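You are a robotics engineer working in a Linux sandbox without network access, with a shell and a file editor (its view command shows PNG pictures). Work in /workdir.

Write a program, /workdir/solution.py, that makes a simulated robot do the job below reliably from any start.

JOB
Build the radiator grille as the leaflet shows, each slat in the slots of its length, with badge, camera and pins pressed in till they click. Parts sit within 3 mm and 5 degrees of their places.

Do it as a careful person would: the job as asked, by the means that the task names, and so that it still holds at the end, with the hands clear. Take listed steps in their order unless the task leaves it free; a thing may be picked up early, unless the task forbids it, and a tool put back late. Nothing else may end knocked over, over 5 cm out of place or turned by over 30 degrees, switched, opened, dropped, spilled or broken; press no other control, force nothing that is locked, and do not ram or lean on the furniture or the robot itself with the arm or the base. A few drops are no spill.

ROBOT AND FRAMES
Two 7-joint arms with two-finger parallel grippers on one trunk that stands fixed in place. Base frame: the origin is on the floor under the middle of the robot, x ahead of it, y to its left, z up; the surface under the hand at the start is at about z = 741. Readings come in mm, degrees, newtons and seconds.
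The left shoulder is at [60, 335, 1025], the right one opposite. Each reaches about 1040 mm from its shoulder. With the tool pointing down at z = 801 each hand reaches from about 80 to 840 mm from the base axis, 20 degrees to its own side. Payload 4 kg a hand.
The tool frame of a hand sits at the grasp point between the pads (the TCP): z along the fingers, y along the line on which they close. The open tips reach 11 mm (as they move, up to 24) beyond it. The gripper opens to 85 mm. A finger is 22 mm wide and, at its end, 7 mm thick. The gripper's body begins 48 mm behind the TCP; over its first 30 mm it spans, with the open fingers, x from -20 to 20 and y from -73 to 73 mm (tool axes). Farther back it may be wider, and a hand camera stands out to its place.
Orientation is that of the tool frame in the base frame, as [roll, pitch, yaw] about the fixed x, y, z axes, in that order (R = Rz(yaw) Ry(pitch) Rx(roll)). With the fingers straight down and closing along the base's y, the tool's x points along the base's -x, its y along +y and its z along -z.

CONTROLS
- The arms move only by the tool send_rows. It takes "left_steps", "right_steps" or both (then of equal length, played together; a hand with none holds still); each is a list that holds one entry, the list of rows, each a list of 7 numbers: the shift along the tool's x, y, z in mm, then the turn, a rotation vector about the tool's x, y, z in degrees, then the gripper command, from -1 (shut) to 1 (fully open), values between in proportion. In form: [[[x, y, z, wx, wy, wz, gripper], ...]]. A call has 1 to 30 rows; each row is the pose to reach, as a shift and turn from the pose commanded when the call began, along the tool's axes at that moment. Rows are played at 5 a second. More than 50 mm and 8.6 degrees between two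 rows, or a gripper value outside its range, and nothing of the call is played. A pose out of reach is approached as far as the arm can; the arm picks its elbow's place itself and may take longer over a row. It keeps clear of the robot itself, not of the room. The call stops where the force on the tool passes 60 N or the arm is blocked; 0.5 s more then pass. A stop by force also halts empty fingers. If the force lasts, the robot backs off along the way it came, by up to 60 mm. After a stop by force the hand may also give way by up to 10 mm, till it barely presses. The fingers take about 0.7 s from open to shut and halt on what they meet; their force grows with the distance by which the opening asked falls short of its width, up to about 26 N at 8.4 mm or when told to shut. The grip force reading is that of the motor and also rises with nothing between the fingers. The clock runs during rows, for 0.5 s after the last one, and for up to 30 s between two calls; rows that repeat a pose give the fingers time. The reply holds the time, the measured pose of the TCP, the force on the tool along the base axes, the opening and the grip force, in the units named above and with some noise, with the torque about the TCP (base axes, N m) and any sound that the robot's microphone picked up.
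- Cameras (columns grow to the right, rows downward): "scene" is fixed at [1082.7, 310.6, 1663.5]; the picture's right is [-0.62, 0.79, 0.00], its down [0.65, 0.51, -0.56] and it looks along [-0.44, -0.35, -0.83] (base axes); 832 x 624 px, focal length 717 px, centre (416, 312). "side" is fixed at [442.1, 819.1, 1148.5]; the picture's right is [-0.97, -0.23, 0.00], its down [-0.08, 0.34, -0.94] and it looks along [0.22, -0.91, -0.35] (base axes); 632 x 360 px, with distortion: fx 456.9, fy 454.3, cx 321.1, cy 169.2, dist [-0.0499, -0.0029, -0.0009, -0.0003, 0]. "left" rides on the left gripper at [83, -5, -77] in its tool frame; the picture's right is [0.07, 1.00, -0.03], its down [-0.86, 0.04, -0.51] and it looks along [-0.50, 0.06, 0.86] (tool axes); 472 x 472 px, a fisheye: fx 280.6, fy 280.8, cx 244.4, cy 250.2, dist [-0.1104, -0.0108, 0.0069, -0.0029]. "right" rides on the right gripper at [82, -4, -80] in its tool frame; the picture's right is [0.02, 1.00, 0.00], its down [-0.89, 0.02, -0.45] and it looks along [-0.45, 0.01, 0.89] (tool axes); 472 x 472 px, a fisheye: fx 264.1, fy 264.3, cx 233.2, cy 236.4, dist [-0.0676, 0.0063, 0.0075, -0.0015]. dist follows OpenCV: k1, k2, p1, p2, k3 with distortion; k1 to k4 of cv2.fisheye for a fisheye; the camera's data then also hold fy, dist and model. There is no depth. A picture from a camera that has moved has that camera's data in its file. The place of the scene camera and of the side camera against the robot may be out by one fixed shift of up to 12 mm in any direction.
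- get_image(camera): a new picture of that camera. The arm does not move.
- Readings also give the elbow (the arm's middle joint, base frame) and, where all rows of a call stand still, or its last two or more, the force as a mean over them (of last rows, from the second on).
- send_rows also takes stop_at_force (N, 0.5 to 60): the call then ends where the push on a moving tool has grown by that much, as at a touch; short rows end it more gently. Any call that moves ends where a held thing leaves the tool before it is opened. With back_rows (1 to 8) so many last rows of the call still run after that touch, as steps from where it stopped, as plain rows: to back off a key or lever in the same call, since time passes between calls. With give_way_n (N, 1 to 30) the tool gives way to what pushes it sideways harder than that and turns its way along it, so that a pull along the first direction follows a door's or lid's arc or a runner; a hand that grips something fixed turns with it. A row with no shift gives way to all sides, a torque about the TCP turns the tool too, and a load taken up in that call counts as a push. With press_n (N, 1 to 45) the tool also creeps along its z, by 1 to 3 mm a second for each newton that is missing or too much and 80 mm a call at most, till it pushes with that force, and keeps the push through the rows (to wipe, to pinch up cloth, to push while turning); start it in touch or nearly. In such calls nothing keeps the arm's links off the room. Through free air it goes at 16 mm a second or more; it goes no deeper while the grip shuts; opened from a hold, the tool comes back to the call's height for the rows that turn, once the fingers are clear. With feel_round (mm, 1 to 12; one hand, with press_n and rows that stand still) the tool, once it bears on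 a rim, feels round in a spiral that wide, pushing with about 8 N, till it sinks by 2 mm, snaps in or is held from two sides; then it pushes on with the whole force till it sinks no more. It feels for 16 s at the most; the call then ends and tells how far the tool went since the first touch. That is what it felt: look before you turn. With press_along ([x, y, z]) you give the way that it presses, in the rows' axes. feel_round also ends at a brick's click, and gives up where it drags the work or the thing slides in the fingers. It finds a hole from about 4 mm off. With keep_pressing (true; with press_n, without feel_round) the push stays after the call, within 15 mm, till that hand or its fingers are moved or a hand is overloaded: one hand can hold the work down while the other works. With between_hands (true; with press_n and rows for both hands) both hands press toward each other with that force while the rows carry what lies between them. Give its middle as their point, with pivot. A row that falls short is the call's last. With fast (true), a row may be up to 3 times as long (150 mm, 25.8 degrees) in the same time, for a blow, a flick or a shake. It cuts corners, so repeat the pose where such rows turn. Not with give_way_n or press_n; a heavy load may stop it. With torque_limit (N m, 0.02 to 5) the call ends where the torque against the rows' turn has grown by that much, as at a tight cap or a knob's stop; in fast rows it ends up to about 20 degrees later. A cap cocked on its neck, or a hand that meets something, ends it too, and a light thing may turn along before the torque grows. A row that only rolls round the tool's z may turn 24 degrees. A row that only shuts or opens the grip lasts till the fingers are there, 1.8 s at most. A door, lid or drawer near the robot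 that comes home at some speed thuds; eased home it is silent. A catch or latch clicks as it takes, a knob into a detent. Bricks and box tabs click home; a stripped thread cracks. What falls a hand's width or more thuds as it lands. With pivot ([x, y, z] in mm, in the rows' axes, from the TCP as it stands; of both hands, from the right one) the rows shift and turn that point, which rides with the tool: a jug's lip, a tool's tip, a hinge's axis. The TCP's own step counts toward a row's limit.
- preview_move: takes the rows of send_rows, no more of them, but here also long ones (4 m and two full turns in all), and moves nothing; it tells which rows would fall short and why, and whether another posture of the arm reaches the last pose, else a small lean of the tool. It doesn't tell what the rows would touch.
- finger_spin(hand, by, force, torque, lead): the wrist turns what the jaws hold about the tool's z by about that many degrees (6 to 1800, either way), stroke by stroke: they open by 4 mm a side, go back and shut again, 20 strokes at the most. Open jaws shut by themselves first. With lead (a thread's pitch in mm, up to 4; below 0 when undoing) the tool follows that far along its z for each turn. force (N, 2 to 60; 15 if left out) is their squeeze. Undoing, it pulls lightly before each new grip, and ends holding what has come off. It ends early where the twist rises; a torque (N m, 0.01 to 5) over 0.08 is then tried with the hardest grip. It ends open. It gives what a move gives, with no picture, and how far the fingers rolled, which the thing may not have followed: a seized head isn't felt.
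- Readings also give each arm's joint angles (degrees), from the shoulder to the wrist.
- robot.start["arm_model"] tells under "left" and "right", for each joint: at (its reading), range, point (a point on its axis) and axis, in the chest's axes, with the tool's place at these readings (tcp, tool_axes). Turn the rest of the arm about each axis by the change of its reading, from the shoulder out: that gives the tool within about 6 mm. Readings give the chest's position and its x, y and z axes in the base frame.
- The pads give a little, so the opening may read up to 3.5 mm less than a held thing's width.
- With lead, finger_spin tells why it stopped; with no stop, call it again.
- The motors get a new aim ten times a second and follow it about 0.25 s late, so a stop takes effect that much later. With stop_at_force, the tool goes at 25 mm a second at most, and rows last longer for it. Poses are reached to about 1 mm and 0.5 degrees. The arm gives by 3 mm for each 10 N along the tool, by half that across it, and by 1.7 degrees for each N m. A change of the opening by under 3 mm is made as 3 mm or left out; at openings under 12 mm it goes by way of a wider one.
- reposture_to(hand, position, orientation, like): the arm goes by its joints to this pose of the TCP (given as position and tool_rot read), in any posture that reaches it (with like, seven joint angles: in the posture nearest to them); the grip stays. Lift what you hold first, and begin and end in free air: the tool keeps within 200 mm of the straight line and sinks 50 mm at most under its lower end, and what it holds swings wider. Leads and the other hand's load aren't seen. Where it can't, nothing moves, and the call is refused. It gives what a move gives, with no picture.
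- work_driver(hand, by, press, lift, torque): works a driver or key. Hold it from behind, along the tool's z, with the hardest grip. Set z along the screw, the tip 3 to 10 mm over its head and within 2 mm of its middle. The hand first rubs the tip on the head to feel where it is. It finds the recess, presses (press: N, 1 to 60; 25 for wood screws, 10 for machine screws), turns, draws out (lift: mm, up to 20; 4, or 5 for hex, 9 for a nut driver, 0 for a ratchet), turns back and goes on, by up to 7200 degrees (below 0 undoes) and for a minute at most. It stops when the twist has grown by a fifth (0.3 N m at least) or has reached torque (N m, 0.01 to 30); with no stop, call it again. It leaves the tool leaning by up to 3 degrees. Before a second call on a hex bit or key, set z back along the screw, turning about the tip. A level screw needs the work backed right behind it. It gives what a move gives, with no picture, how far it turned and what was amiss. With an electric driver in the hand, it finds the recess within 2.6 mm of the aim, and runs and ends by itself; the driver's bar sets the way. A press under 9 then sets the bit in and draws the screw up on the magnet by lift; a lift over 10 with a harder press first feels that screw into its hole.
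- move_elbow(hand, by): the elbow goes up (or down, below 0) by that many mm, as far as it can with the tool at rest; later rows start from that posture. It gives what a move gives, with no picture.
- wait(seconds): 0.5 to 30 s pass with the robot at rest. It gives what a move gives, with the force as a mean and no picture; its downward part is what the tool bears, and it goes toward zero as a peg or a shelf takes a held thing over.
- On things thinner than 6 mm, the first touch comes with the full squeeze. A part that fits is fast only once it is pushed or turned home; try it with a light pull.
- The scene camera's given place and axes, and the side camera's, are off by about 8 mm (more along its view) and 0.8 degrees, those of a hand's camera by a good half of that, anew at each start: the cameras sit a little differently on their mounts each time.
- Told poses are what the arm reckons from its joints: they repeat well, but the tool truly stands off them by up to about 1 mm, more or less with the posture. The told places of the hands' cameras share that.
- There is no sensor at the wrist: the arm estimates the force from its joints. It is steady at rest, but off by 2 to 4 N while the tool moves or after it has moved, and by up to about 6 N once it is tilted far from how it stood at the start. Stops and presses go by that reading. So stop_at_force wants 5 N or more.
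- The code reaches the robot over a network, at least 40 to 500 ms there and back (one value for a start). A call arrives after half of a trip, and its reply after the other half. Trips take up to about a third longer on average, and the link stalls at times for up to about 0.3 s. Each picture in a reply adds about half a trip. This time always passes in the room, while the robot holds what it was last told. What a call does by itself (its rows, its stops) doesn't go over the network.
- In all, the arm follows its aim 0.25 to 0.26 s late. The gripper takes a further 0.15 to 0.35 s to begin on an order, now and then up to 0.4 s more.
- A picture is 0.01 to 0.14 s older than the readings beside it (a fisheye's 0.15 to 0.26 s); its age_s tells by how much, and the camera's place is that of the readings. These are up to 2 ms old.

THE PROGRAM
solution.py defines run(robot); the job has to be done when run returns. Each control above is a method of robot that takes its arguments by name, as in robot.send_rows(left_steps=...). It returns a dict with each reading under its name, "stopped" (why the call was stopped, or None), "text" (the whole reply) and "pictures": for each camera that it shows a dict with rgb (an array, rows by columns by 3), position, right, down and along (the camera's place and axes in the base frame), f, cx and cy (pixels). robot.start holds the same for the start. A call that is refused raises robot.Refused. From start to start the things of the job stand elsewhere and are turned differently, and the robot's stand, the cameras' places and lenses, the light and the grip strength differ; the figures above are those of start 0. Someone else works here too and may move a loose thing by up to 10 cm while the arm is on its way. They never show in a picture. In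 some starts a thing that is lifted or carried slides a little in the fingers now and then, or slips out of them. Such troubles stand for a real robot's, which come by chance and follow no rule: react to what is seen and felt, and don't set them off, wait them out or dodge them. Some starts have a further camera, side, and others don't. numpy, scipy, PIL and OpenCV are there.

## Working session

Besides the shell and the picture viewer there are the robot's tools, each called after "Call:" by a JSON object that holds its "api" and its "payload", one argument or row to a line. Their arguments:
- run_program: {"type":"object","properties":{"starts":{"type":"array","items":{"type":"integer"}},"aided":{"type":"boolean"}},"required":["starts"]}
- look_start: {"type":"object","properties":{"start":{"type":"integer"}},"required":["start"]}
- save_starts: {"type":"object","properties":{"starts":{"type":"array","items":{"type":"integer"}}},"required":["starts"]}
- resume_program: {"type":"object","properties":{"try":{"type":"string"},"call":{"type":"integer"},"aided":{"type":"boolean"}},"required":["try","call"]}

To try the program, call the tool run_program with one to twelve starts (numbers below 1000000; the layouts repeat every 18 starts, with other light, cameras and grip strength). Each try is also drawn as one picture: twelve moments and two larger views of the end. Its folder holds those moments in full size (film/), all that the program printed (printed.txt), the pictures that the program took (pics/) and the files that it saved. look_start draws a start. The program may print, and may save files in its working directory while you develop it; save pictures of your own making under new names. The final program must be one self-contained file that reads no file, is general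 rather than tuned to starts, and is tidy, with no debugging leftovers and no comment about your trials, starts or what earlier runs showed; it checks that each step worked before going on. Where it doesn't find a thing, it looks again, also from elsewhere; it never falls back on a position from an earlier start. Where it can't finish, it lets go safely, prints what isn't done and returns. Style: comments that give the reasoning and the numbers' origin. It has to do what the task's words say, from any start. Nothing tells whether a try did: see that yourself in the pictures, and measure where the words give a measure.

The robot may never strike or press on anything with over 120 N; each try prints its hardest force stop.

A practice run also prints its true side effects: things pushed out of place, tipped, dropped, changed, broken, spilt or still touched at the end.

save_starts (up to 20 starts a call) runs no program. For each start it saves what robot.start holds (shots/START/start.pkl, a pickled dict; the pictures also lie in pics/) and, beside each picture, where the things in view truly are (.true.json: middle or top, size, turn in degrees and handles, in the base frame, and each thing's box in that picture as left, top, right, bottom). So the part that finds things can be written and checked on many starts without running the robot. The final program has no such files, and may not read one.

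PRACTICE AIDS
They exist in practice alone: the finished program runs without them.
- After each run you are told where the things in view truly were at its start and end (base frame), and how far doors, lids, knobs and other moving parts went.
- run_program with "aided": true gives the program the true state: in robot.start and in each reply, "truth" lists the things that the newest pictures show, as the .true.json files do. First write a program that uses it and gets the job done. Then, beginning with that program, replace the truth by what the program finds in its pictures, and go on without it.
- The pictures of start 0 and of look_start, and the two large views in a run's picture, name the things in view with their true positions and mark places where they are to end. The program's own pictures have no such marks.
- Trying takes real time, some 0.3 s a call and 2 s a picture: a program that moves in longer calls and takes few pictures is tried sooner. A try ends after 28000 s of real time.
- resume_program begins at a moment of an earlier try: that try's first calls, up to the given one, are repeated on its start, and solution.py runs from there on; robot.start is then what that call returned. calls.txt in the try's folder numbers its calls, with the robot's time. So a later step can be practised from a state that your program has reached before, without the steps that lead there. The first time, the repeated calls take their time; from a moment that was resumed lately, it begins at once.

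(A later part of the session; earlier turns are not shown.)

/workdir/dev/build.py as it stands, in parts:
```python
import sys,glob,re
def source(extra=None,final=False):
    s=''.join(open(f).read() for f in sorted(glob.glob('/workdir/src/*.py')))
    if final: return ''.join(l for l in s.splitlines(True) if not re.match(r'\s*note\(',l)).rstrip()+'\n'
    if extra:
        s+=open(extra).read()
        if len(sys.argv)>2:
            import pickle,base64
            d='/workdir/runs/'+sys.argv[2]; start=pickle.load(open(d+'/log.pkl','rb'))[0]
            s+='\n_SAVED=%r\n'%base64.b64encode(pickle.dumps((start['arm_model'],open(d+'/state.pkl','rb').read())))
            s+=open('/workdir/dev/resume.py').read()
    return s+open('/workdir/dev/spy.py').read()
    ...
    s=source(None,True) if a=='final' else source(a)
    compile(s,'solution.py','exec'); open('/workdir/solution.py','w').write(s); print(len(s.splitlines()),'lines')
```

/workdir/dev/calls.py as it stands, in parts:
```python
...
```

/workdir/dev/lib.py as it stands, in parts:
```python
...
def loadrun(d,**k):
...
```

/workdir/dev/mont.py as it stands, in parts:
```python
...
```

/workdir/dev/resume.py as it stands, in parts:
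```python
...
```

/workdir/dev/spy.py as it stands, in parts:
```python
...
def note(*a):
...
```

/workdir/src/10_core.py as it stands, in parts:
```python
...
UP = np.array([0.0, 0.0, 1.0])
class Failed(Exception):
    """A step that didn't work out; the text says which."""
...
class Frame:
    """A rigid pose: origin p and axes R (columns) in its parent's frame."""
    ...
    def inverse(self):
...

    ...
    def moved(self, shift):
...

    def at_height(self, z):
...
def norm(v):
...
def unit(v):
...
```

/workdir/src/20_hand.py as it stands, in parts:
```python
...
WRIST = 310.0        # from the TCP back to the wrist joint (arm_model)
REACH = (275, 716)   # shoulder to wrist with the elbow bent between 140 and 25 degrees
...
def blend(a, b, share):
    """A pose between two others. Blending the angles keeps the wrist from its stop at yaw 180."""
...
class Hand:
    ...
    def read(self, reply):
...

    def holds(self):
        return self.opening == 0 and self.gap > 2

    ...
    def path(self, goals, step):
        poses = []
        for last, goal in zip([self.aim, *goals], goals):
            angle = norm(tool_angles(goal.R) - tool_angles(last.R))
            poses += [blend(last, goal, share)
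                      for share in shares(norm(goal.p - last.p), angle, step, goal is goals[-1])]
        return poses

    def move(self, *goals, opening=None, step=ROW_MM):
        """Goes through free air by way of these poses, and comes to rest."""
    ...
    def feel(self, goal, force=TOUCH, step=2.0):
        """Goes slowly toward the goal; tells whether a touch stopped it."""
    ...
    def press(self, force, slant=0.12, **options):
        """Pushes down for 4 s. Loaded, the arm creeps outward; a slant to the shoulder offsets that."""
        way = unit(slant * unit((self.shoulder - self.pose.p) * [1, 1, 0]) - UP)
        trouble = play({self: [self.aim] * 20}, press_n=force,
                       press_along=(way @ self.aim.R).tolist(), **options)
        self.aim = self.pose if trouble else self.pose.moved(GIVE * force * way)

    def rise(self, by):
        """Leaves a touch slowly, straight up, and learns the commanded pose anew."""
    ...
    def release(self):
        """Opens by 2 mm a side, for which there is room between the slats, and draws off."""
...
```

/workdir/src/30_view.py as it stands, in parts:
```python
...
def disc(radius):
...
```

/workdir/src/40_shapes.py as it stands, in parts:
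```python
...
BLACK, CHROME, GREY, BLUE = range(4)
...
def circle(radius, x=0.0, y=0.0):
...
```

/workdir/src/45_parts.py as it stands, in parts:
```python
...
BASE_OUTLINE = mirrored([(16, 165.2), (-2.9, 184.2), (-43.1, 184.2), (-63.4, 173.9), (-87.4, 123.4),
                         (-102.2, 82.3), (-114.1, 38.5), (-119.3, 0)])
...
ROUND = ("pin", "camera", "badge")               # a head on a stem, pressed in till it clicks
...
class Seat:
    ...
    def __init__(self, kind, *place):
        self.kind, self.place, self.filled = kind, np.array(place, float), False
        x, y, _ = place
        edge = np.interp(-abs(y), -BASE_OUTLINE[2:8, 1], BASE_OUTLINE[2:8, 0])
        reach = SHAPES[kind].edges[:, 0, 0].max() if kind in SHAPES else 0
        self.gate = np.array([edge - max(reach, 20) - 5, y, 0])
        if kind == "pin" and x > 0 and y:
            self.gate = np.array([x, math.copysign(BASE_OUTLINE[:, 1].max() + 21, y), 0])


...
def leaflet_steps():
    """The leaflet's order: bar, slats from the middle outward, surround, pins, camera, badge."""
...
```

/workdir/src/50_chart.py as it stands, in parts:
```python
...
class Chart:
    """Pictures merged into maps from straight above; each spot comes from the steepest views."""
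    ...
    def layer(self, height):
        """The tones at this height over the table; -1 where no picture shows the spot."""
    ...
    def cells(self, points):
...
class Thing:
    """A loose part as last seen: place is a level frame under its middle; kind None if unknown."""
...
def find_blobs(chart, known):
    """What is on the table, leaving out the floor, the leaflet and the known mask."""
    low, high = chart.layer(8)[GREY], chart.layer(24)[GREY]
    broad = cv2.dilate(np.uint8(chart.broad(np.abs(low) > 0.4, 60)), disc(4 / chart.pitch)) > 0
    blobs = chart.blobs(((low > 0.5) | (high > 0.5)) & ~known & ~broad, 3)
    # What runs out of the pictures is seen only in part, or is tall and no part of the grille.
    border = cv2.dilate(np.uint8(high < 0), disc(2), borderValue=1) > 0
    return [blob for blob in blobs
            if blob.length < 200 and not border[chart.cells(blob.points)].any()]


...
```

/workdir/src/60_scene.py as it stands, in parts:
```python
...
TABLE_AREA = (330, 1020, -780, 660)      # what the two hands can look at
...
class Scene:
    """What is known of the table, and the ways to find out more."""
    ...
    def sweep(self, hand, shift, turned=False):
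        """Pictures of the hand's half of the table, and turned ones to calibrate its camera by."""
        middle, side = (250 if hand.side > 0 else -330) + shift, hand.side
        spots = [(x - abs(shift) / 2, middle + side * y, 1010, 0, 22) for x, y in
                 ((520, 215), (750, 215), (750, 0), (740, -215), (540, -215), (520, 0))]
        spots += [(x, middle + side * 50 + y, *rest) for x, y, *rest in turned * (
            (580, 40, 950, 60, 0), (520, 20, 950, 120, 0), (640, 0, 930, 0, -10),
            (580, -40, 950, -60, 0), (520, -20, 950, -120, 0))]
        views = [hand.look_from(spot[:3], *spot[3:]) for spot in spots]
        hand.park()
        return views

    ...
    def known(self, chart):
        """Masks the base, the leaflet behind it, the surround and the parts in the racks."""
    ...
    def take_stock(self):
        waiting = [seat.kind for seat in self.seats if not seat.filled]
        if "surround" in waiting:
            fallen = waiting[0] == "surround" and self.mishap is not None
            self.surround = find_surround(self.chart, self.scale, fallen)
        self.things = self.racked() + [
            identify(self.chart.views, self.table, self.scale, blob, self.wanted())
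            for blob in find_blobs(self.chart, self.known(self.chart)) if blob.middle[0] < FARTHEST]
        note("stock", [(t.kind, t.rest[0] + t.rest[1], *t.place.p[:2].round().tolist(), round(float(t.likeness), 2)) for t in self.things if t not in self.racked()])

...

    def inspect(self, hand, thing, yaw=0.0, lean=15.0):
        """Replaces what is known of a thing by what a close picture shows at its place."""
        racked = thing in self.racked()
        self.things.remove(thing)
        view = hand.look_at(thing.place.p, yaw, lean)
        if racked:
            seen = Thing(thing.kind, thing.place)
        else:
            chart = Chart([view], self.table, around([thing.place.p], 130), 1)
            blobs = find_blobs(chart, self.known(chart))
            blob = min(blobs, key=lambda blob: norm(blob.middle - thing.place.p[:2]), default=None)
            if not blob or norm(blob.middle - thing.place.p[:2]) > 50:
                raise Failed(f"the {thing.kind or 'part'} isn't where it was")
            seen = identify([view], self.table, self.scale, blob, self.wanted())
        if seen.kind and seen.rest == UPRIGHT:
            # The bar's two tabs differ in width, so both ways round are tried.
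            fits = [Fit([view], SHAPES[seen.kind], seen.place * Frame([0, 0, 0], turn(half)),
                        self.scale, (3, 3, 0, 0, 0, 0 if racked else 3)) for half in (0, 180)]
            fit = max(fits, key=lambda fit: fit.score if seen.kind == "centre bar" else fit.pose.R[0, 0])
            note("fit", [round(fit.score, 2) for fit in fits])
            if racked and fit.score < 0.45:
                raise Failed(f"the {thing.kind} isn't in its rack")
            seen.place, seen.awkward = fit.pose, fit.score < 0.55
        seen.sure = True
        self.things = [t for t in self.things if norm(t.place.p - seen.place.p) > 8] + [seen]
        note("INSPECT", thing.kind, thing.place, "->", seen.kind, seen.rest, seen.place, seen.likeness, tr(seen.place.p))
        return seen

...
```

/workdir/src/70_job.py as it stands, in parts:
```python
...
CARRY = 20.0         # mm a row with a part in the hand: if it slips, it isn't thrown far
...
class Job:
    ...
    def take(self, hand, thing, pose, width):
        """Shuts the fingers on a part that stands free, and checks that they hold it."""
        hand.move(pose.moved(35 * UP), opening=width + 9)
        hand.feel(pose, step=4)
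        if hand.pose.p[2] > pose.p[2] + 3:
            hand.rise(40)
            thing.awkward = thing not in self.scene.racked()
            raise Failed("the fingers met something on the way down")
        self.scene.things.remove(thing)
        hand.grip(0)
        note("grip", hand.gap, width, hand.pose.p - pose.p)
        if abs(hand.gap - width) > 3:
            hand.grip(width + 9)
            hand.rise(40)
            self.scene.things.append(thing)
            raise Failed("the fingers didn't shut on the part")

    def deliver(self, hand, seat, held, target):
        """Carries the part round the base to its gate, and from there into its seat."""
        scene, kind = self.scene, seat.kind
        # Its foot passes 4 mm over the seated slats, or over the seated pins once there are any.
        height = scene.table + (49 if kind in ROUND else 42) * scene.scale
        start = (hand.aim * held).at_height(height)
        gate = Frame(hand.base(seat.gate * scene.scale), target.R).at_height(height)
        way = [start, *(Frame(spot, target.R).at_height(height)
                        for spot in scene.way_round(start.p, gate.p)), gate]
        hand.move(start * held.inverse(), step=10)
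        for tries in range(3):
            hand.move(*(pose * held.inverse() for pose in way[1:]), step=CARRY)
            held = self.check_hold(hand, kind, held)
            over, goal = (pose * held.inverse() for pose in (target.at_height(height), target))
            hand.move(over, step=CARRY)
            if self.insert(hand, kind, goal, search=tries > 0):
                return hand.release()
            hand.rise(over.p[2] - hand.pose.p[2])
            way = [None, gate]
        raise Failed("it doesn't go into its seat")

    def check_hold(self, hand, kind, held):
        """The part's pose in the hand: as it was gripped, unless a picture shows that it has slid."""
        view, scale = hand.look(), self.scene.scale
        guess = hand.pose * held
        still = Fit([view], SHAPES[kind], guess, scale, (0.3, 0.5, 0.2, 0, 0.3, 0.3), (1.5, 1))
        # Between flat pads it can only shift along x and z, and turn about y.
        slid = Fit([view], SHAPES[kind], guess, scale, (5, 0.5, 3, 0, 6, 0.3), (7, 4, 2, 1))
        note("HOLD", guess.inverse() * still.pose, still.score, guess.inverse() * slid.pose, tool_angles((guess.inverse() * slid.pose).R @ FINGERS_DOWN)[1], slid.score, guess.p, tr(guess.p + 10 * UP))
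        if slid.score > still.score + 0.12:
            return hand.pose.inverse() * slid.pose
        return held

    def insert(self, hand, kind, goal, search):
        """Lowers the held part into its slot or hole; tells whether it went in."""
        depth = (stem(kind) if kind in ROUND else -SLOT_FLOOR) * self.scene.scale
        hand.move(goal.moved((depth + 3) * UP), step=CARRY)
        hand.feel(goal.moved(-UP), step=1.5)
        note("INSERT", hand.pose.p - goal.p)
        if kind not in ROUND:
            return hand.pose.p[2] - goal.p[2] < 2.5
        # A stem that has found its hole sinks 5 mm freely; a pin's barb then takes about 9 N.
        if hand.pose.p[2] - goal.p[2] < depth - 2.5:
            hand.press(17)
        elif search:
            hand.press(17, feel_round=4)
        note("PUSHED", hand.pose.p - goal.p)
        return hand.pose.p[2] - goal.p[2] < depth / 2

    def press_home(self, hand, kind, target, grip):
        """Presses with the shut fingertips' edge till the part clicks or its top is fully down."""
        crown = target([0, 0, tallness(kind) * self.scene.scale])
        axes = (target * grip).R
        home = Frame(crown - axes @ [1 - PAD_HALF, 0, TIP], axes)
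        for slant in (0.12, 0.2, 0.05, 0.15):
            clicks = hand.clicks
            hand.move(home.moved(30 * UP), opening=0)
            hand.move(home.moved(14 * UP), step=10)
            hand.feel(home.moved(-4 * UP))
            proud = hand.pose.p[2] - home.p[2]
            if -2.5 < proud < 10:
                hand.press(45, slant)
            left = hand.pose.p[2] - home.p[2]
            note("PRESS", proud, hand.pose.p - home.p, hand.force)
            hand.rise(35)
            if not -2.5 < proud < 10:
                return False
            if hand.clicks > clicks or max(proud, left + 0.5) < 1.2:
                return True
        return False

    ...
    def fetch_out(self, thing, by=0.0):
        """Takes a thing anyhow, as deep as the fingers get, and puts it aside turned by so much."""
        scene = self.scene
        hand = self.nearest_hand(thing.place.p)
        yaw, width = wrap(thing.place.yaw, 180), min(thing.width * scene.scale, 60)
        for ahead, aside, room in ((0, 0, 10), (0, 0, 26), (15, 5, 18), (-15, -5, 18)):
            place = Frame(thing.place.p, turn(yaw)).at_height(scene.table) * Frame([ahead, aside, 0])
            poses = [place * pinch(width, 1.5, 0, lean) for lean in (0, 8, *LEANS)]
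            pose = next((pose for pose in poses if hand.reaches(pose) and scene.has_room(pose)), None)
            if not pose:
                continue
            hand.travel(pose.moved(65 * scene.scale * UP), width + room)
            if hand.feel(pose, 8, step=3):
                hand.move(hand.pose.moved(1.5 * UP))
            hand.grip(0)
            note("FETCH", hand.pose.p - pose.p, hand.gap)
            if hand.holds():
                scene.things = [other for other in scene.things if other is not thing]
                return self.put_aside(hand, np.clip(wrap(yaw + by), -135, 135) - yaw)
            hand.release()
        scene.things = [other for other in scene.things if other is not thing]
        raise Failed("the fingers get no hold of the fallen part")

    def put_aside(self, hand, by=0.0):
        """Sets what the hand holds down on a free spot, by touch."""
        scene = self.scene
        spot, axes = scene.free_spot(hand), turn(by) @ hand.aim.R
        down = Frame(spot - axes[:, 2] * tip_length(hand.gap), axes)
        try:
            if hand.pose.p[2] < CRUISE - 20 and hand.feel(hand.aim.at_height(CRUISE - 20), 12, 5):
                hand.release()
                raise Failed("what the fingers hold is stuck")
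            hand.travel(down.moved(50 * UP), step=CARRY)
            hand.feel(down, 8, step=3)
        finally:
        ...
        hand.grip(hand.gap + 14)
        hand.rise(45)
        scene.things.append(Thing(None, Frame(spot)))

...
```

```bash
cd /workdir && grep -v ": touch $" runs/017*/notes.txt | cut -c1-280
```

```text
[31] B (0.8 -0.2: -0.2 0.5 -0.4) (1.9 -0.2: 0.9 -0.4 6.9) (-2.6 1.0: -0.8 1.0 0.0) (-1.4 -1.5: -1.1 0.5 0.5) (-0.7 3.0: -0.3 1.1 0.0) (0.8 -1.3: 1.1 -0.6 7.2)
[33] HOLD <[-0.05, -0.59, -0.0] -0.10> 0.79 <[6.29, -0.47, -0.09] -0.05> 9.69 0.65 [575.57, -18.15, 791.57] ('longest slat', [575.0, -18.0, 803.0], -89.0, 0, 791.0)
[64] C (1.4 0.2: 0.2 0.1 6.4) (2.2 -0.2: 1.4 -0.6 7.6) (-2.8 0.9: -0.5 0.8 -0.3) (-1.1 -1.3: 0.3 -0.0 -0.8) (-1.2 3.2: 0.2 0.4 -0.8) (1.2 -1.4: 1.4 -1.2 7.5)
[66] HOLD <[-0.1, -0.57, 0.0] -0.09> 0.8 <[6.81, -0.43, 0.11] -0.04> 10.38 0.64 [574.85, -17.98, 791.98] ('longest slat', [575.0, -18.0, 804.0], -89.0, 1, 792.0)
[70]   reply stopped in row 16 (left hand): it sank and bears again, or is held from two sides {'the left tool went since the first touch': [-0.4, 0.7, -7.5]}
[75]   reply stopped in row 20 (left hand): it sank and bears again, or is held from two sides {'the left tool went since the first touch': [-3.6, 0.8, -9.0]}
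[80]   reply stopped in row 11 (left hand): it sank and bears again, or is held from two sides {'the left tool went since the first touch': [0.3, -0.9, -7.3]}
[85]   reply stopped in row 14 (left hand): it sank and bears again, or is held from two sides {'the left tool went since the first touch': [0.0, 0.3, -7.7]}
[90]   reply  {'the left tool went since the first touch': [0.5, -0.6, -0.2]}
[95]   reply stopped in row 20 (left hand): it sank and bears again, or is held from two sides {'the left tool went since the first touch': [-2.1, 3.2, -9.6]}
[97] D (0.8 0.2: 0.1 0.5 -0.6) (2.6 0.2: -0.3 0.1 -0.8) (-2.5 0.5: -0.3 -0.1 -0.7) (-0.4 -1.0: -0.4 -0.0 -0.6) (-0.8 2.9: 0.2 0.4 -1.0) (0.5 -1.5: -0.3 0.9 -0.8)
[99] HOLD <[-0.1, -0.6, 0.0] -0.12> 0.79 <[6.42, -0.51, -0.11] -0.07> 9.5 0.68 [575.66, -17.8, 792.84] ('longest slat', [575.0, -18.0, 805.0], -89.0, 1, 792.0)
[130] A (1.5 0.3: 1.1 -0.4 7.3) (1.9 -0.0: 1.6 -0.5 7.6) (-2.9 0.5: -2.7 0.1 7.7) (-0.5 -0.7: 0.6 -0.5 7.0) (-0.6 3.5: -0.2 1.1 0.8) (1.1 -1.1: 1.3 -1.1 7.5)
[132] HOLD <[-0.09, -0.55, 0.0] -0.08> 0.79 <[6.27, -0.44, -0.03] -0.04> 9.61 0.68 [575.59, -17.56, 792.97] ('longest slat', [576.0, -18.0, 805.0], -89.0, 1, 793.0)
[133] cpu 0.5
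```

```bash
cd /workdir && cat >> dev/lib.py <<'E'
def scene_of(d,lo,hi,call=None):
    """a Scene from the pictures lo..hi of a run"""
    r,H,V,st=loadrun(d,upto=hi,only=range(lo,hi+1)); seats=leaflet_steps(); sc=Scene(list(H.values()),seats)
    sc.table,sc.scale,sc.base=st['table'],st['S'],Frame(*st['rough'])
    sc.sockets=[Thing(k,Frame(*f),r_,l) for k,f,r_,l,w in st['sockets']]; sc.things=list(sc.sockets)
    ks=[k for k in st['at'] if k!='grey' and k<=lo]
    if ks:
        at=st['at'][max(ks)]
        for s,f in zip(seats,at['filled']): s.filled=f
        sc.things=[Thing(k,Frame(*f),r_,l) for k,f,r_,l,w in at['things']]
    sc.chart=Chart([v for k,v in V.items() if lo<=k<=hi],sc.table,TABLE_AREA,2); sc.V=V
    return sc
def show_stock(sc,f='v/a.png'):
    L=sc.chart.layer(8); im=np.stack([np.abs(L[GREY]),np.abs(sc.chart.layer(24)[GREY]),sc.known(sc.chart)*.5],-1); im=cv2.resize(np.uint8(255*np.clip(im,0,1)),None,fx=1.5,fy=1.5)
    for t in sc.things:
        r,c=sc.chart.cells(t.place.p); cv2.circle(im,(int(c*1.5),int(r*1.5)),12,(0,255,255) if t.kind else (255,0,255),1)
    Image.fromarray(im[::-1,::-1]).save(f)
E
grep -n "get_image" runs/015_start2/calls.txt | sed -n '30,46p' | cut -c1-40 | tr '\n' ' '
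cat > /tmp/a.py <<'E'
import sys; sys.path.insert(0,'dev')
from lib import *
sc=scene_of('015_start2',75,101); sc.take_stock(); show_stock(sc)
E
python /tmp/a.py | cut -c1-900
```

```text
69:69 128.2 s get_image 72:72 149.6 s get_image 74:74 153.7 s get_image 77:77 157.9 s get_image 79:79 160.3 s get_image 81:81 162.6 s get_image 83:83 164.8 s get_image 85:85 167.1 s get_image 87:87 169.4 s get_image 90:90 173.2 s get_image 92:92 175.6 s get_image 94:94 177.8 s get_image 96:96 180.1 s get_image 98:98 182.3 s get_image 100:100 184.5 s get_image 103:103 199.4 s get_image 105:105 203.8 s get_image [0] pattern 0.9300000071525574 <[522.0, -42.0, 749.44] -8.00>
[0] surround [np.float64(0.92)] <[523.44, -40.33, 749.44] -8.83>
[0] stock [(None, 0, 408.0, 469.0, 0.0), (None, 0, 406.0, 563.0, 0.0), (None, 0, 415.0, 96.0, 0.0), (None, 0, 424.0, -669.0, 0.0), (None, 0, 422.0, -514.0, 0.0), ('long slat', 0, 496.0, -357.0, 0.83), ('medium slat', 0, 523.0, -450.0, 0.86), ('centre bar', 0, 546.0, 434.0, 0.99), (None, 0, 541.0, -190.0, 0.0), ('short slat', 0, 578.0, 206.0, 0.8), ('long slat', 0, 599.0, 242.0, 0.78), ('longest slat', 0, 608.0, 322.0, 0.77), (None, 0, 575.0, 21.0, 0.0), ('medium slat', 0, 653.0, -335.0, 0.89), ('short slat', 0, 648.0, 388.0, 0.8), ('longest slat', 0, 686.0, -259.0, 0.89), ('shortest slat', 0, 818.0, -485.0, 0.79), (None, 0, 845.0, 586.0, 0.0), (None, 0, 873.0, 146.0, 0.0)]
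```

View /workdir/v/a.png

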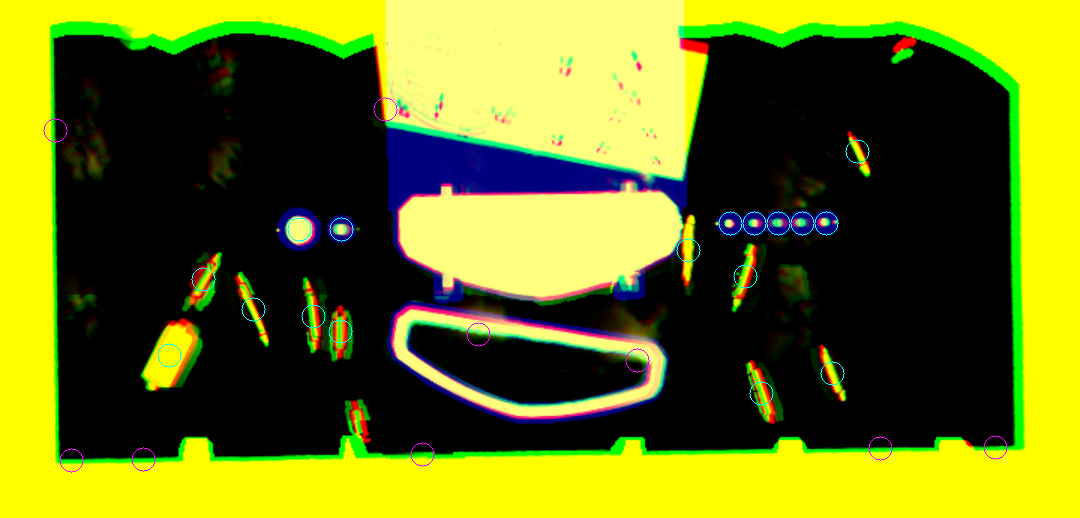

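```bash
cd /workdir
cat > dev/ed.py <<'E'
import glob
def rep(a,b,n=1):
    fs=[f for f in glob.glob('/workdir/src/*.py') if a in open(f).read()]
    assert len(fs)==1,(fs,a); s=open(fs[0]).read(); assert s.count(a)==n,(s.count(a),a); open(fs[0],'w').write(s.replace(a,b))
def between(a,b,new):
    """replaces from a (included) up to b (excluded)"""
    fs=[f for f in glob.glob('/workdir/src/*.py') if a in open(f).read()]
    assert len(fs)==1,(fs,a); s=open(fs[0]).read(); i=s.index(a); j=s.index(b,i+1); open(fs[0],'w').write(s[:i]+new+s[j:])
E
cat > /tmp/e.py <<'E'
import sys; sys.path.insert(0,'dev')
from ed import *
rep('''    def holds(self):''','''    def within_reach(self, pose):
        """The pose, shifted if need be; the elbow's stops lie 20 mm beyond the comfortable range."""
        arm = pose([0, 0, -WRIST]) - self.shoulder
        return pose.moved(unit(arm) * (np.clip(norm(arm), REACH[0] - 15, REACH[1] + 15) - norm(arm)))

    def inward(self):
        """The level direction to the shoulder. Loaded from below, the arm creeps the other way."""
        return unit((self.shoulder - self.pose.p) * [1, 1, 0])

    def holds(self):''')
rep('''            poses += [blend(last, goal, share)
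                      for''','''            poses += [self.within_reach(blend(last, goal, share))
                      for''')
rep('''        """Pushes down for 4 s. Loaded, the arm creeps outward; a slant to the shoulder offsets that."""
        way = unit(slant * unit((self.shoulder - self.pose.p) * [1, 1, 0]) - UP)''','''        """Pushes down for 4 s, with a slant that offsets the arm's creeping."""
        way = unit(slant * self.inward() - UP)''')
rep('''        if kind == "pin" and x > 0 and y:
            self.gate = np.array([x, math.copysign(BASE_OUTLINE[:, 1].max() + 21, y), 0])
''','')
rep('''        spots = [(x - abs(shift) / 2, middle + side * y, 1010, 0, 22) for x, y in
                 ((520, 215), (750, 215), (750, 0), (740, -215), (540, -215), (520, 0))]''','''        spots = [(x, middle + side * y, 1010, 0, 22 if x > 600 else 15) for x, y in
                 ((500, 215), (750, 215), (750, 0), (740, -215), (500, -215), (500, 0))]''')
rep('''    broad = cv2.dilate(np.uint8(chart.broad(np.abs(low) > 0.4, 60)), disc(4 / chart.pitch)) > 0
''','''    broad = chart.broad(np.maximum(np.abs(low), np.abs(high)) > 0.4, 60)
    broad = cv2.dilate(np.uint8(broad), disc(4 / chart.pitch)) > 0
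''')
between('''        for tries in range(3):
            hand.move(*(pose''','''    def check_hold''','''        hand.move(*(pose * held.inverse() for pose in way[1:]), step=CARRY)
        held = self.check_hold(hand, kind, held)
        over, goal = (pose * held.inverse() for pose in (target.at_height(height), target))
        hand.move(over, step=CARRY)
        for _ in range(3):
            if self.insert(hand, kind, goal):
                return hand.release()
            hand.rise(over.p[2] - hand.pose.p[2])
        raise Failed("it doesn't go into its seat")

''')
rep('''            return hand.pose.inverse() * slid.pose
        return held
''','''            return hand.pose.inverse() * slid.pose
        return hand.pose.inverse() * still.pose
''')
between('''        hand.move(goal.moved((depth + 3) * UP), step=CARRY)''','''    def press_home''','''        # The slots' and holes' chamfers lead a part in best the way that the arm creeps.
        aim = goal.moved(0.6 * hand.inward())
        hand.move(aim.moved((depth + 3) * UP), step=CARRY)
        hand.feel(aim.moved(-UP), step=1.5)
        note("INSERT", hand.pose.p - goal.p)
        # A tab that has missed rests 6 to 9 mm high; a stem that has found its hole sinks 5 mm.
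        if hand.pose.p[2] - goal.p[2] > (depth - 2.5 if kind in ROUND else 3):
            hand.press(17 if kind in ROUND else 10, feel_round=3)
            note("FELT", hand.pose.p - goal.p)
        elif kind in ROUND:
            hand.press(17)                     # a pin's barb takes about 9 N to get through
            note("PUSHED", hand.pose.p - goal.p)
        return hand.pose.p[2] - goal.p[2] < 0.55 * depth

''')
E
python /tmp/e.py && python - <<'E'
import sys; sys.path.insert(0,'/workdir/dev')
from ed import *
rep('''        hand.rise(45)
        scene.things.append(Thing(None, Frame(spot)))''','''        hand.rise(45)
        scene.inspect(hand, Thing(None, Frame(spot)))''')
rep('''        self.things.remove(thing)
        view = hand.look_at''','''        self.forget(thing)
        view = hand.look_at''')
rep('''    def inspect(self''','''    def forget(self, thing):
        self.things = [other for other in self.things if other is not thing]

    def inspect(self''')
rep('''scene.things = [other for other in scene.things if other is not thing]''','scene.forget(thing)',2)
rep('''self.scene.things.remove(thing)''','self.scene.forget(thing)')
rep('''round(float(t.likeness), 2)) for t''','''round(float(t.likeness), 2)) for t''')
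E
sed -i 's/    print(f.\[{len(_CALLS)}\].*/    print(f"[{len(_CALLS)}]", " ".join(map(str, map(f, a))).replace("np.float64", ""), file=_F, flush=True)/' dev/spy.py
cat >> dev/spy.py <<'E'
import builtins as _b
def print(*a, **k):
    """keeps the tool's reply short"""
    if k or str(a[0]).startswith(('CRASH', 'Not fitted', 'The grille', 'Stopping')): _b.print(*a, **k)
    else: note('PRINT', *a)
E
sed -i '/note("TROUBLE", trouble)/d' src/70_job.py; python dev/build.py
```

```text
1661 lines
```

Call:
{"api": "run_program", "payload": {
  "starts": [0,1,2,6,10,11],
  "aided": true
}}

```text
start 0: the program ran to its end; ended at 199 s after 81 calls; force stops 0; side effects: grille bar is still touched; picture: runs/018_start0/film.png
truly, at the start (base frame, mm): longest slat middle [782.0, 264.0, 753.0], turned -96.0 degrees; longest slat middle [634.0, 164.0, 753.0], turned -84.0 degrees; long slat middle [706.0, -600.0, 753.0], turned -119.0 degrees; long slat middle [508.0, 107.0, 753.0], turned -101.0 degrees; medium slat middle [592.0, -390.0, 753.0], turned 70.0 degrees; medium slat middle [475.0, -497.0, 753.0], turned 77.0 degrees; short slat middle [568.0, -466.0, 753.0], turned 70.0 degrees; short slat middle [723.0, 351.0, 753.0], turned 75.0 degrees; shortest slat middle [646.0, 104.0, 753.0], turned 70.0 degrees; shortest slat middle [429.0, -393.0, 753.0], turned 97.0 degrees; centre bar middle [632.0, 267.0, 751.0], turned -94.0 degrees; grille surround middle [501.0, -119.0, 747.0], turned -90.0 degrees; ring badge middle [737.0, 178.0, 756.0], turned -96.0 degrees; front camera middle [731.0, 123.0, 758.0], turned -96.0 degrees; push pin middle [680.0, -391.0, 761.0], turned -96.0 degrees; push pin middle [677.0, -423.0, 761.0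], turned -96.0 degrees
truly, at the end (base frame, mm): longest slat middle [782.0, 264.0, 753.0], turned -96.0 degrees; longest slat middle [634.0, 164.0, 753.0], turned -84.0 degrees; long slat middle [706.0, -600.0, 753.0], turned -119.0 degrees; long slat middle [508.0, 107.0, 753.0], turned -101.0 degrees; medium slat middle [592.0, -390.0, 753.0], turned 70.0 degrees; medium slat middle [475.0, -497.0, 753.0], turned 77.0 degrees; short slat middle [568.0, -466.0, 753.0], turned 70.0 degrees; short slat middle [723.0, 351.0, 753.0], turned 75.0 degrees; shortest slat middle [646.0, 104.0, 753.0], turned 70.0 degrees; shortest slat middle [429.0, -393.0, 753.0], turned 97.0 degrees; centre bar middle [680.0, -135.0, 793.0], turned -96.0 degrees; grille surround middle [501.0, -119.0, 747.0], turned -90.0 degrees; ring badge middle [737.0, 178.0, 756.0], turned -96.0 degrees; front camera middle [731.0, 123.0, 758.0], turned -96.0 degrees; push pin middle [680.0, -391.0, 761.0], turned -96.0 degrees; push pin middle [677.0, -423.0, 761.0], turned -96.0 degrees
CRASH t
    self.deliver(hand, seat, grip.inverse(), target)
    ~~~~~~~~~~~~^^^^^^^^^^^^^^^^^^^^^^^^^^^^^^^^^^^^
  File "solution.py", line 1363, in deliver
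    if self.insert(hand, kind, goal):
       ~~~~~~~~~~~^^^^^^^^^^^^^^^^^^
TypeError: Job.insert() missing 1 required positional argument: 'search'

start 1: the program ran to its end; ended at 212 s after 81 calls; force stops 0; side effects: grille bar is still touched; picture: runs/018_start1/film.png
truly, at the start (base frame, mm): longest slat middle [467.0, 258.0, 759.0], turned 73.0 degrees; longest slat middle [499.0, 344.0, 759.0], turned 111.0 degrees; long slat middle [799.0, 353.0, 759.0], turned 142.0 degrees; long slat middle [614.0, 249.0, 759.0], turned 115.0 degrees; medium slat middle [629.0, -245.0, 759.0], turned 95.0 degrees; medium slat middle [515.0, -278.0, 759.0], turned 77.0 degrees; short slat middle [631.0, -286.0, 759.0], turned 82.0 degrees; short slat middle [665.0, -454.0, 759.0], turned 70.0 degrees; shortest slat middle [537.0, -370.0, 759.0], turned -80.0 degrees; shortest slat middle [593.0, 465.0, 759.0], turned -119.0 degrees; centre bar middle [514.0, 411.0, 757.0], turned -97.0 degrees; grille surround middle [527.0, -11.0, 753.0], turned -95.0 degrees; ring badge middle [688.0, 333.0, 763.0], turned -85.0 degrees; front camera middle [694.0, 272.0, 765.0], turned -85.0 degrees; push pin middle [738.0, -234.0, 768.0], turned -85.0 degrees; push pin middle [741.0, -269.0, 768.0], turned -85.0 degrees
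truly, at the end (base frame, mm): longest slat middle [467.0, 258.0, 759.0], turned 73.0 degrees; longest slat middle [499.0, 344.0, 759.0], turned 111.0 degrees; long slat middle [799.0, 353.0, 759.0], turned 142.0 degrees; long slat middle [614.0, 249.0, 759.0], turned 115.0 degrees; medium slat middle [629.0, -245.0, 759.0], turned 95.0 degrees; medium slat middle [515.0, -278.0, 759.0], turned 77.0 degrees; short slat middle [631.0, -286.0, 759.0], turned 82.0 degrees; short slat middle [665.0, -454.0, 759.0], turned 70.0 degrees; shortest slat middle [537.0, -370.0, 759.0], turned -80.0 degrees; shortest slat middle [593.0, 465.0, 759.0], turned -119.0 degrees; centre bar middle [690.0, 10.0, 802.0], turned -85.0 degrees; grille surround middle [527.0, -11.0, 753.0], turned -95.0 degrees; ring badge middle [688.0, 333.0, 763.0], turned -85.0 degrees; front camera middle [694.0, 272.0, 765.0], turned -85.0 degrees; push pin middle [738.0, -234.0, 768.0], turned -85.0 degrees; push pin middle [741.0, -269.0, 768.0], turned -85.0 degrees
CRASH t
    self.deliver(hand, seat, grip.inverse(), target)
    ~~~~~~~~~~~~^^^^^^^^^^^^^^^^^^^^^^^^^^^^^^^^^^^^
  File "solution.py", line 1363, in deliver
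    if self.insert(hand, kind, goal):
       ~~~~~~~~~~~^^^^^^^^^^^^^^^^^^
TypeError: Job.insert() missing 1 required positional argument: 'search'

start 2: the program ran to its end; ended at 169 s after 81 calls; force stops 0; side effects: grille bar is still touched; picture: runs/018_start2/film.png
truly, at the start (base frame, mm): longest slat middle [608.0, 323.0, 761.0], turned -65.0 degrees; longest slat middle [685.0, -258.0, 761.0], turned -94.0 degrees; long slat middle [599.0, 243.0, 761.0], turned -83.0 degrees; long slat middle [497.0, -356.0, 761.0], turned -71.0 degrees; medium slat middle [523.0, -449.0, 761.0], turned 111.0 degrees; medium slat middle [653.0, -334.0, 761.0], turned 72.0 degrees; short slat middle [648.0, 388.0, 761.0], turned 62.0 degrees; short slat middle [578.0, 206.0, 761.0], turned 89.0 degrees; shortest slat middle [456.0, 181.0, 761.0], turned 103.0 degrees; shortest slat middle [818.0, -484.0, 761.0], turned 115.0 degrees; centre bar middle [513.0, 346.0, 758.0], turned -98.0 degrees; grille surround middle [524.0, -40.0, 755.0], turned -99.0 degrees; ring badge middle [713.0, 261.0, 764.0], turned -89.0 degrees; front camera middle [714.0, 205.0, 766.0], turned -89.0 degrees; push pin middle [722.0, -311.0, 769.0], turned -89.0 degrees; push pin middle [722.0, -343.0, 769.0], turned -89.0 degrees
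truly, at the end (base frame, mm): longest slat middle [608.0, 323.0, 761.0], turned -65.0 degrees; longest slat middle [685.0, -258.0, 761.0], turned -94.0 degrees; long slat middle [599.0, 243.0, 761.0], turned -83.0 degrees; long slat middle [497.0, -356.0, 761.0], turned -71.0 degrees; medium slat middle [523.0, -449.0, 761.0], turned 111.0 degrees; medium slat middle [653.0, -334.0, 761.0], turned 72.0 degrees; short slat middle [648.0, 388.0, 761.0], turned 62.0 degrees; short slat middle [578.0, 206.0, 761.0], turned 89.0 degrees; shortest slat middle [456.0, 181.0, 761.0], turned 103.0 degrees; shortest slat middle [818.0, -484.0, 761.0], turned 115.0 degrees; centre bar middle [692.0, -58.0, 801.0], turned -89.0 degrees; grille surround middle [524.0, -40.0, 755.0], turned -99.0 degrees; ring badge middle [713.0, 261.0, 764.0], turned -89.0 degrees; front camera middle [714.0, 205.0, 766.0], turned -89.0 degrees; push pin middle [722.0, -311.0, 769.0], turned -89.0 degrees; push pin middle [722.0, -343.0, 769.0], turned -89.0 degrees
CRASH t
    self.deliver(hand, seat, grip.inverse(), target)
    ~~~~~~~~~~~~^^^^^^^^^^^^^^^^^^^^^^^^^^^^^^^^^^^^
  File "solution.py", line 1363, in deliver
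    if self.insert(hand, kind, goal):
       ~~~~~~~~~~~^^^^^^^^^^^^^^^^^^
TypeError: Job.insert() missing 1 required positional argument: 'search'

start 6: the program ran to its end; ended at 253 s after 113 calls; force stops 0; side effects: grille bar is still touched; picture: runs/018_start6/film.png
truly, at the start (base frame, mm): longest slat middle [648.0, 175.0, 760.0], turned 70.0 degrees; longest slat middle [504.0, -375.0, 760.0], turned 82.0 degrees; long slat middle [592.0, 108.0, 760.0], turned 75.0 degrees; long slat middle [428.0, -481.0, 760.0], turned -82.0 degrees; medium slat middle [854.0, 307.0, 760.0], turned -101.0 degrees; medium slat middle [593.0, -601.0, 760.0], turned 110.0 degrees; short slat middle [584.0, 241.0, 760.0], turned -92.0 degrees; short slat middle [861.0, 200.0, 760.0], turned 75.0 degrees; shortest slat middle [558.0, -500.0, 760.0], turned -132.0 degrees; shortest slat middle [549.0, -427.0, 760.0], turned 80.0 degrees; centre bar middle [625.0, 302.0, 757.0], turned -76.0 degrees; grille surround middle [517.0, -124.0, 753.0], turned -94.0 degrees; ring badge middle [741.0, 190.0, 763.0], turned -96.0 degrees; front camera middle [734.0, 128.0, 766.0], turned -96.0 degrees; push pin middle [678.0, -374.0, 769.0], turned -96.0 degrees; push pin middle [674.0, -410.0, 769.0], turned -96.0 degrees
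truly, at the end (base frame, mm): longest slat middle [648.0, 175.0, 760.0], turned 70.0 degrees; longest slat middle [504.0, -375.0, 760.0], turned 82.0 degrees; long slat middle [592.0, 108.0, 760.0], turned 75.0 degrees; long slat middle [428.0, -481.0, 760.0], turned -82.0 degrees; medium slat middle [854.0, 307.0, 760.0], turned -101.0 degrees; medium slat middle [593.0, -601.0, 760.0], turned 110.0 degrees; short slat middle [584.0, 241.0, 760.0], turned -92.0 degrees; short slat middle [861.0, 200.0, 760.0], turned 75.0 degrees; shortest slat middle [558.0, -500.0, 760.0], turned -132.0 degrees; shortest slat middle [549.0, -427.0, 760.0], turned 80.0 degrees; centre bar middle [679.0, -127.0, 804.0], turned -96.0 degrees; grille surround middle [517.0, -124.0, 753.0], turned -94.0 degrees; ring badge middle [741.0, 190.0, 763.0], turned -96.0 degrees; front camera middle [734.0, 128.0, 766.0], turned -96.0 degrees; push pin middle [678.0, -374.0, 769.0], turned -96.0 degrees; push pin middle [674.0, -410.0, 769.0], turned -96.0 degrees
CRASH t
    self.deliver(hand, seat, grip.inverse(), target)
    ~~~~~~~~~~~~^^^^^^^^^^^^^^^^^^^^^^^^^^^^^^^^^^^^
  File "solution.py", line 1363, in deliver
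    if self.insert(hand, kind, goal):
       ~~~~~~~~~~~^^^^^^^^^^^^^^^^^^
TypeError: Job.insert() missing 1 required positional argument: 'search'

start 10: the program ran to its end; ended at 243 s after 113 calls; force stops 0; side effects: grille bar is still touched; picture: runs/018_start10/film.png
truly, at the start (base frame, mm): longest slat middle [707.0, -534.0, 752.0], turned -103.0 degrees; longest slat middle [605.0, 235.0, 752.0], turned 95.0 degrees; long slat middle [653.0, 133.0, 752.0], turned -117.0 degrees; long slat middle [587.0, -489.0, 752.0], turned -78.0 degrees; medium slat middle [830.0, 198.0, 752.0], turned -69.0 degrees; medium slat middle [533.0, -370.0, 752.0], turned -103.0 degrees; short slat middle [648.0, -360.0, 752.0], turned -57.0 degrees; short slat middle [621.0, -448.0, 752.0], turned -97.0 degrees; shortest slat middle [702.0, 366.0, 752.0], turned -100.0 degrees; shortest slat middle [571.0, 187.0, 752.0], turned 123.0 degrees; centre bar middle [565.0, 307.0, 750.0], turned -67.0 degrees; grille surround middle [567.0, -149.0, 746.0], turned -79.0 degrees; ring badge middle [710.0, 240.0, 756.0], turned -85.0 degrees; front camera middle [715.0, 184.0, 758.0], turned -85.0 degrees; push pin middle [757.0, -330.0, 760.0], turned -85.0 degrees; push pin middle [760.0, -363.0, 760.0], turned -85.0 degrees
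truly, at the end (base frame, mm): longest slat middle [707.0, -534.0, 752.0], turned -103.0 degrees; longest slat middle [605.0, 235.0, 752.0], turned 95.0 degrees; long slat middle [653.0, 133.0, 752.0], turned -117.0 degrees; long slat middle [587.0, -489.0, 752.0], turned -78.0 degrees; medium slat middle [830.0, 198.0, 752.0], turned -69.0 degrees; medium slat middle [533.0, -370.0, 752.0], turned -103.0 degrees; short slat middle [648.0, -360.0, 752.0], turned -57.0 degrees; short slat middle [621.0, -448.0, 752.0], turned -97.0 degrees; shortest slat middle [702.0, 366.0, 752.0], turned -100.0 degrees; shortest slat middle [571.0, 187.0, 752.0], turned 123.0 degrees; centre bar middle [711.0, -81.0, 793.0], turned -85.0 degrees; grille surround middle [567.0, -149.0, 746.0], turned -79.0 degrees; ring badge middle [710.0, 240.0, 756.0], turned -85.0 degrees; front camera middle [715.0, 184.0, 758.0], turned -85.0 degrees; push pin middle [757.0, -330.0, 760.0], turned -85.0 degrees; push pin middle [760.0, -363.0, 760.0], turned -85.0 degrees
CRASH t
    self.deliver(hand, seat, grip.inverse(), target)
    ~~~~~~~~~~~~^^^^^^^^^^^^^^^^^^^^^^^^^^^^^^^^^^^^
  File "solution.py", line 1363, in deliver
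    if self.insert(hand, kind, goal):
       ~~~~~~~~~~~^^^^^^^^^^^^^^^^^^
TypeError: Job.insert() missing 1 required positional argument: 'search'

start 11: the program ran to its end; ended at 176 s after 81 calls; force stops 0; side effects: grille bar is still touched; picture: runs/018_start11/film.png
truly, at the start (base frame, mm): longest slat middle [570.0, 173.0, 762.0], turned -97.0 degrees; longest slat middle [543.0, -370.0, 762.0], turned -91.0 degrees; long slat middle [569.0, 217.0, 762.0], turned -109.0 degrees; long slat middle [772.0, 371.0, 762.0], turned -72.0 degrees; medium slat middle [779.0, -519.0, 762.0], turned -108.0 degrees; medium slat middle [728.0, 325.0, 762.0], turned -71.0 degrees; short slat middle [564.0, -452.0, 762.0], turned 121.0 degrees; short slat middle [522.0, -414.0, 762.0], turned -107.0 degrees; shortest slat middle [530.0, -317.0, 762.0], turned 86.0 degrees; shortest slat middle [851.0, 267.0, 762.0], turned -64.0 degrees; centre bar middle [605.0, 357.0, 759.0], turned -105.0 degrees; grille surround middle [521.0, -76.0, 755.0], turned -96.0 degrees; ring badge middle [729.0, 241.0, 766.0], turned -92.0 degrees; front camera middle [727.0, 177.0, 768.0], turned -92.0 degrees; push pin middle [705.0, -324.0, 771.0], turned -92.0 degrees; push pin middle [703.0, -362.0, 771.0], turned -92.0 degrees
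truly, at the end (base frame, mm): longest slat middle [570.0, 173.0, 762.0], turned -97.0 degrees; longest slat middle [543.0, -370.0, 762.0], turned -91.0 degrees; long slat middle [569.0, 217.0, 762.0], turned -109.0 degrees; long slat middle [772.0, 371.0, 762.0], turned -72.0 degrees; medium slat middle [779.0, -519.0, 762.0], turned -108.0 degrees; medium slat middle [728.0, 325.0, 762.0], turned -71.0 degrees; short slat middle [564.0, -452.0, 762.0], turned 121.0 degrees; short slat middle [522.0, -414.0, 762.0], turned -107.0 degrees; shortest slat middle [530.0, -317.0, 762.0], turned 86.0 degrees; shortest slat middle [851.0, 267.0, 762.0], turned -64.0 degrees; centre bar middle [687.0, -79.0, 811.0], turned -93.0 degrees; grille surround middle [521.0, -76.0, 755.0], turned -96.0 degrees; ring badge middle [729.0, 241.0, 766.0], turned -92.0 degrees; front camera middle [727.0, 177.0, 768.0], turned -92.0 degrees; push pin middle [705.0, -324.0, 771.0], turned -92.0 degrees; push pin middle [703.0, -362.0, 771.0], turned -92.0 degrees
CRASH t
    self.deliver(hand, seat, grip.inverse(), target)
    ~~~~~~~~~~~~^^^^^^^^^^^^^^^^^^^^^^^^^^^^^^^^^^^^
  File "solution.py", line 1363, in deliver
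    if self.insert(hand, kind, goal):
       ~~~~~~~~~~~^^^^^^^^^^^^^^^^^^
TypeError: Job.insert() missing 1 required positional argument: 'search'
```

```bash
cd /workdir && cat > dev/lint.py <<'E'
import ast,builtins,symtable,collections
def lint(s,unused=False):
    t=ast.parse(s); defs=collections.defaultdict(list); bad=[]
    for n in t.body:
        if isinstance(n,ast.FunctionDef): defs[('f',n.name)].append((n.args,0))
        if isinstance(n,ast.ClassDef):
            for m in n.body:
                if isinstance(m,ast.FunctionDef): defs[('f',n.name) if m.name=='__init__' else ('m',m.name)].append((m.args,1))
    for c in ast.walk(t):
        if not isinstance(c,ast.Call): continue
        key=('f',c.func.id) if isinstance(c.func,ast.Name) else ('m',c.func.attr) if isinstance(c.func,ast.Attribute) else None
        if key not in defs or any(isinstance(a,ast.Starred) for a in c.args) or any(k.arg is None for k in c.keywords): continue
        def ok(a,skip):
            names=[x.arg for x in a.args][skip:]; kw=[k.arg for k in c.keywords]
            if len(c.args)>len(names) and not a.vararg: return False
            if not a.kwarg and any(k not in names[len(c.args):]+[x.arg for x in a.kwonlyargs] for k in kw): return False
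            return all(n in kw for n in names[len(c.args):len(names)-len(a.defaults)])
        if not any(ok(*d) for d in defs[key]): bad.append(f'arity line {c.lineno} {key[1]}')
    top=symtable.symtable(s,'s','exec'); G={x.get_name() for x in top.get_symbols() if x.is_assigned() or x.is_imported()}|set(dir(builtins))
    def walk(tb):
        for x in tb.get_symbols():
            if x.is_global() and x.is_referenced() and x.get_name() not in G: bad.append(f'undefined {x.get_name()} in {tb.get_name()}')
        for ch in tb.get_children(): walk(ch)
    walk(top)
    stored={n.attr for n in ast.walk(t) if isinstance(n,ast.Attribute) and isinstance(n.ctx,ast.Store)}|{k[1] for k in defs}|{'RIM'}
    for n in ast.walk(t):
        if isinstance(n,ast.Attribute) and isinstance(n.value,ast.Name) and n.value.id in('self','scene','hand','thing','seat','job','giver','taker','chart','view','seen','fit') and n.attr not in stored and not hasattr(__import__('numpy').zeros(1),n.attr): bad.append(f'attr line {n.lineno} {n.attr}')
    if unused:
        used={n.id for n in ast.walk(t) if isinstance(n,ast.Name) and isinstance(n.ctx,ast.Load)}|{n.attr for n in ast.walk(t) if isinstance(n,ast.Attribute) and isinstance(n.ctx,ast.Load)}
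        print('unused:',sorted((G-set(dir(builtins))|stored)-used))
    assert not bad,bad
E
sed -i "s/    compile(s,'solution.py','exec');/    from lint import lint; lint(s,a=='final');/" dev/build.py; python dev/build.py 2>&1 | tail -1
sed -i 's/def insert(self, hand, kind, goal, search)/def insert(self, hand, kind, goal)/' src/70_job.py; python dev/build.py; grep -h -E "PRINT|INSPECT|stock" runs/018_start{6,10}/notes.txt | cut -c1-200
```

```text
AssertionError: ['arity line 580 choose', 'arity line 1363 insert']
[70] stock [('long slat', 0, 428.0, -481.0, 0.91), ('longest slat', 0, 504.0, -374.0, 0.83), ('shortest slat', 0, 549.0, -426.0, 0.84), ('shortest slat', 0, 557.0, -499.0, 0.87), ('long slat', 0, 593.
[74] PRINT centre bar: the centre bar isn't where it was; trying again.
[102] stock [('long slat', 0, 427.0, -482.0, 0.9), ('longest slat', 0, 504.0, -375.0, 0.84), ('shortest slat', 0, 548.0, -427.0, 0.9), ('shortest slat', 0, 557.0, -500.0, 0.89), ('long slat', 0, 592.0
[106] INSPECT centre bar <[704.0, 345.0, 747.17] 15.10> -> centre bar (0, 0) <[703.79, 345.69, 747.17] 15.27> 0.9900000095367432 ('centre bar', [704.0, 346.0, 757.0], -75.0, 0, 747.0)
[70] stock [('medium slat', 0, 532.0, -370.0, 0.76), ('centre bar', 0, 565.0, 306.0, 0.98), ('long slat', 0, 587.0, -488.0, 0.77), ('shortest slat', 0, 571.0, 186.0, 0.79), ('longest slat', 0, 604.0, 
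[74] PRINT centre bar: the centre bar isn't where it was; trying again.
[102] stock [('medium slat', 0, 533.0, -370.0, 0.77), ('long slat', 0, 588.0, -488.0, 0.76), ('shortest slat', 0, 571.0, 185.0, 0.79), ('centre bar', 0, 592.0, 398.0, 0.99), ('longest slat', 0, 605.0,
[106] INSPECT centre bar <[592.5, 398.0, 740.8] 22.14> -> centre bar (0, 0) <[593.16, 397.66, 740.8] 20.09> 0.9900000095367432 ('centre bar', [593.0, 398.0, 750.0], -70.0, 0, 741.0)Traceback (most recent call last):
  File "/workdir/dev/build.py", line 16, in <module>
    from lint import lint; lint(s,a=='final'); open('/workdir/solution.py','w').write(s); print(len(s.splitlines()),'lines')
                           ~~~~^^^^^^^^^^^^^^
  File "/workdir/dev/lint.py", line 31, in lint
    assert not bad,bad
           ^^^^^^^
AssertionError: ['arity line 580 choose']
```

```bash
cd /workdir && sed -i "s/        if not isinstance(c,ast.Call): continue/        if not isinstance(c,ast.Call) or ast.unparse(c.func).startswith(('np.','cv2.')): continue/" dev/lint.py && python dev/build.py && rm -rf runs/018_*
```

```text
1661 lines
```

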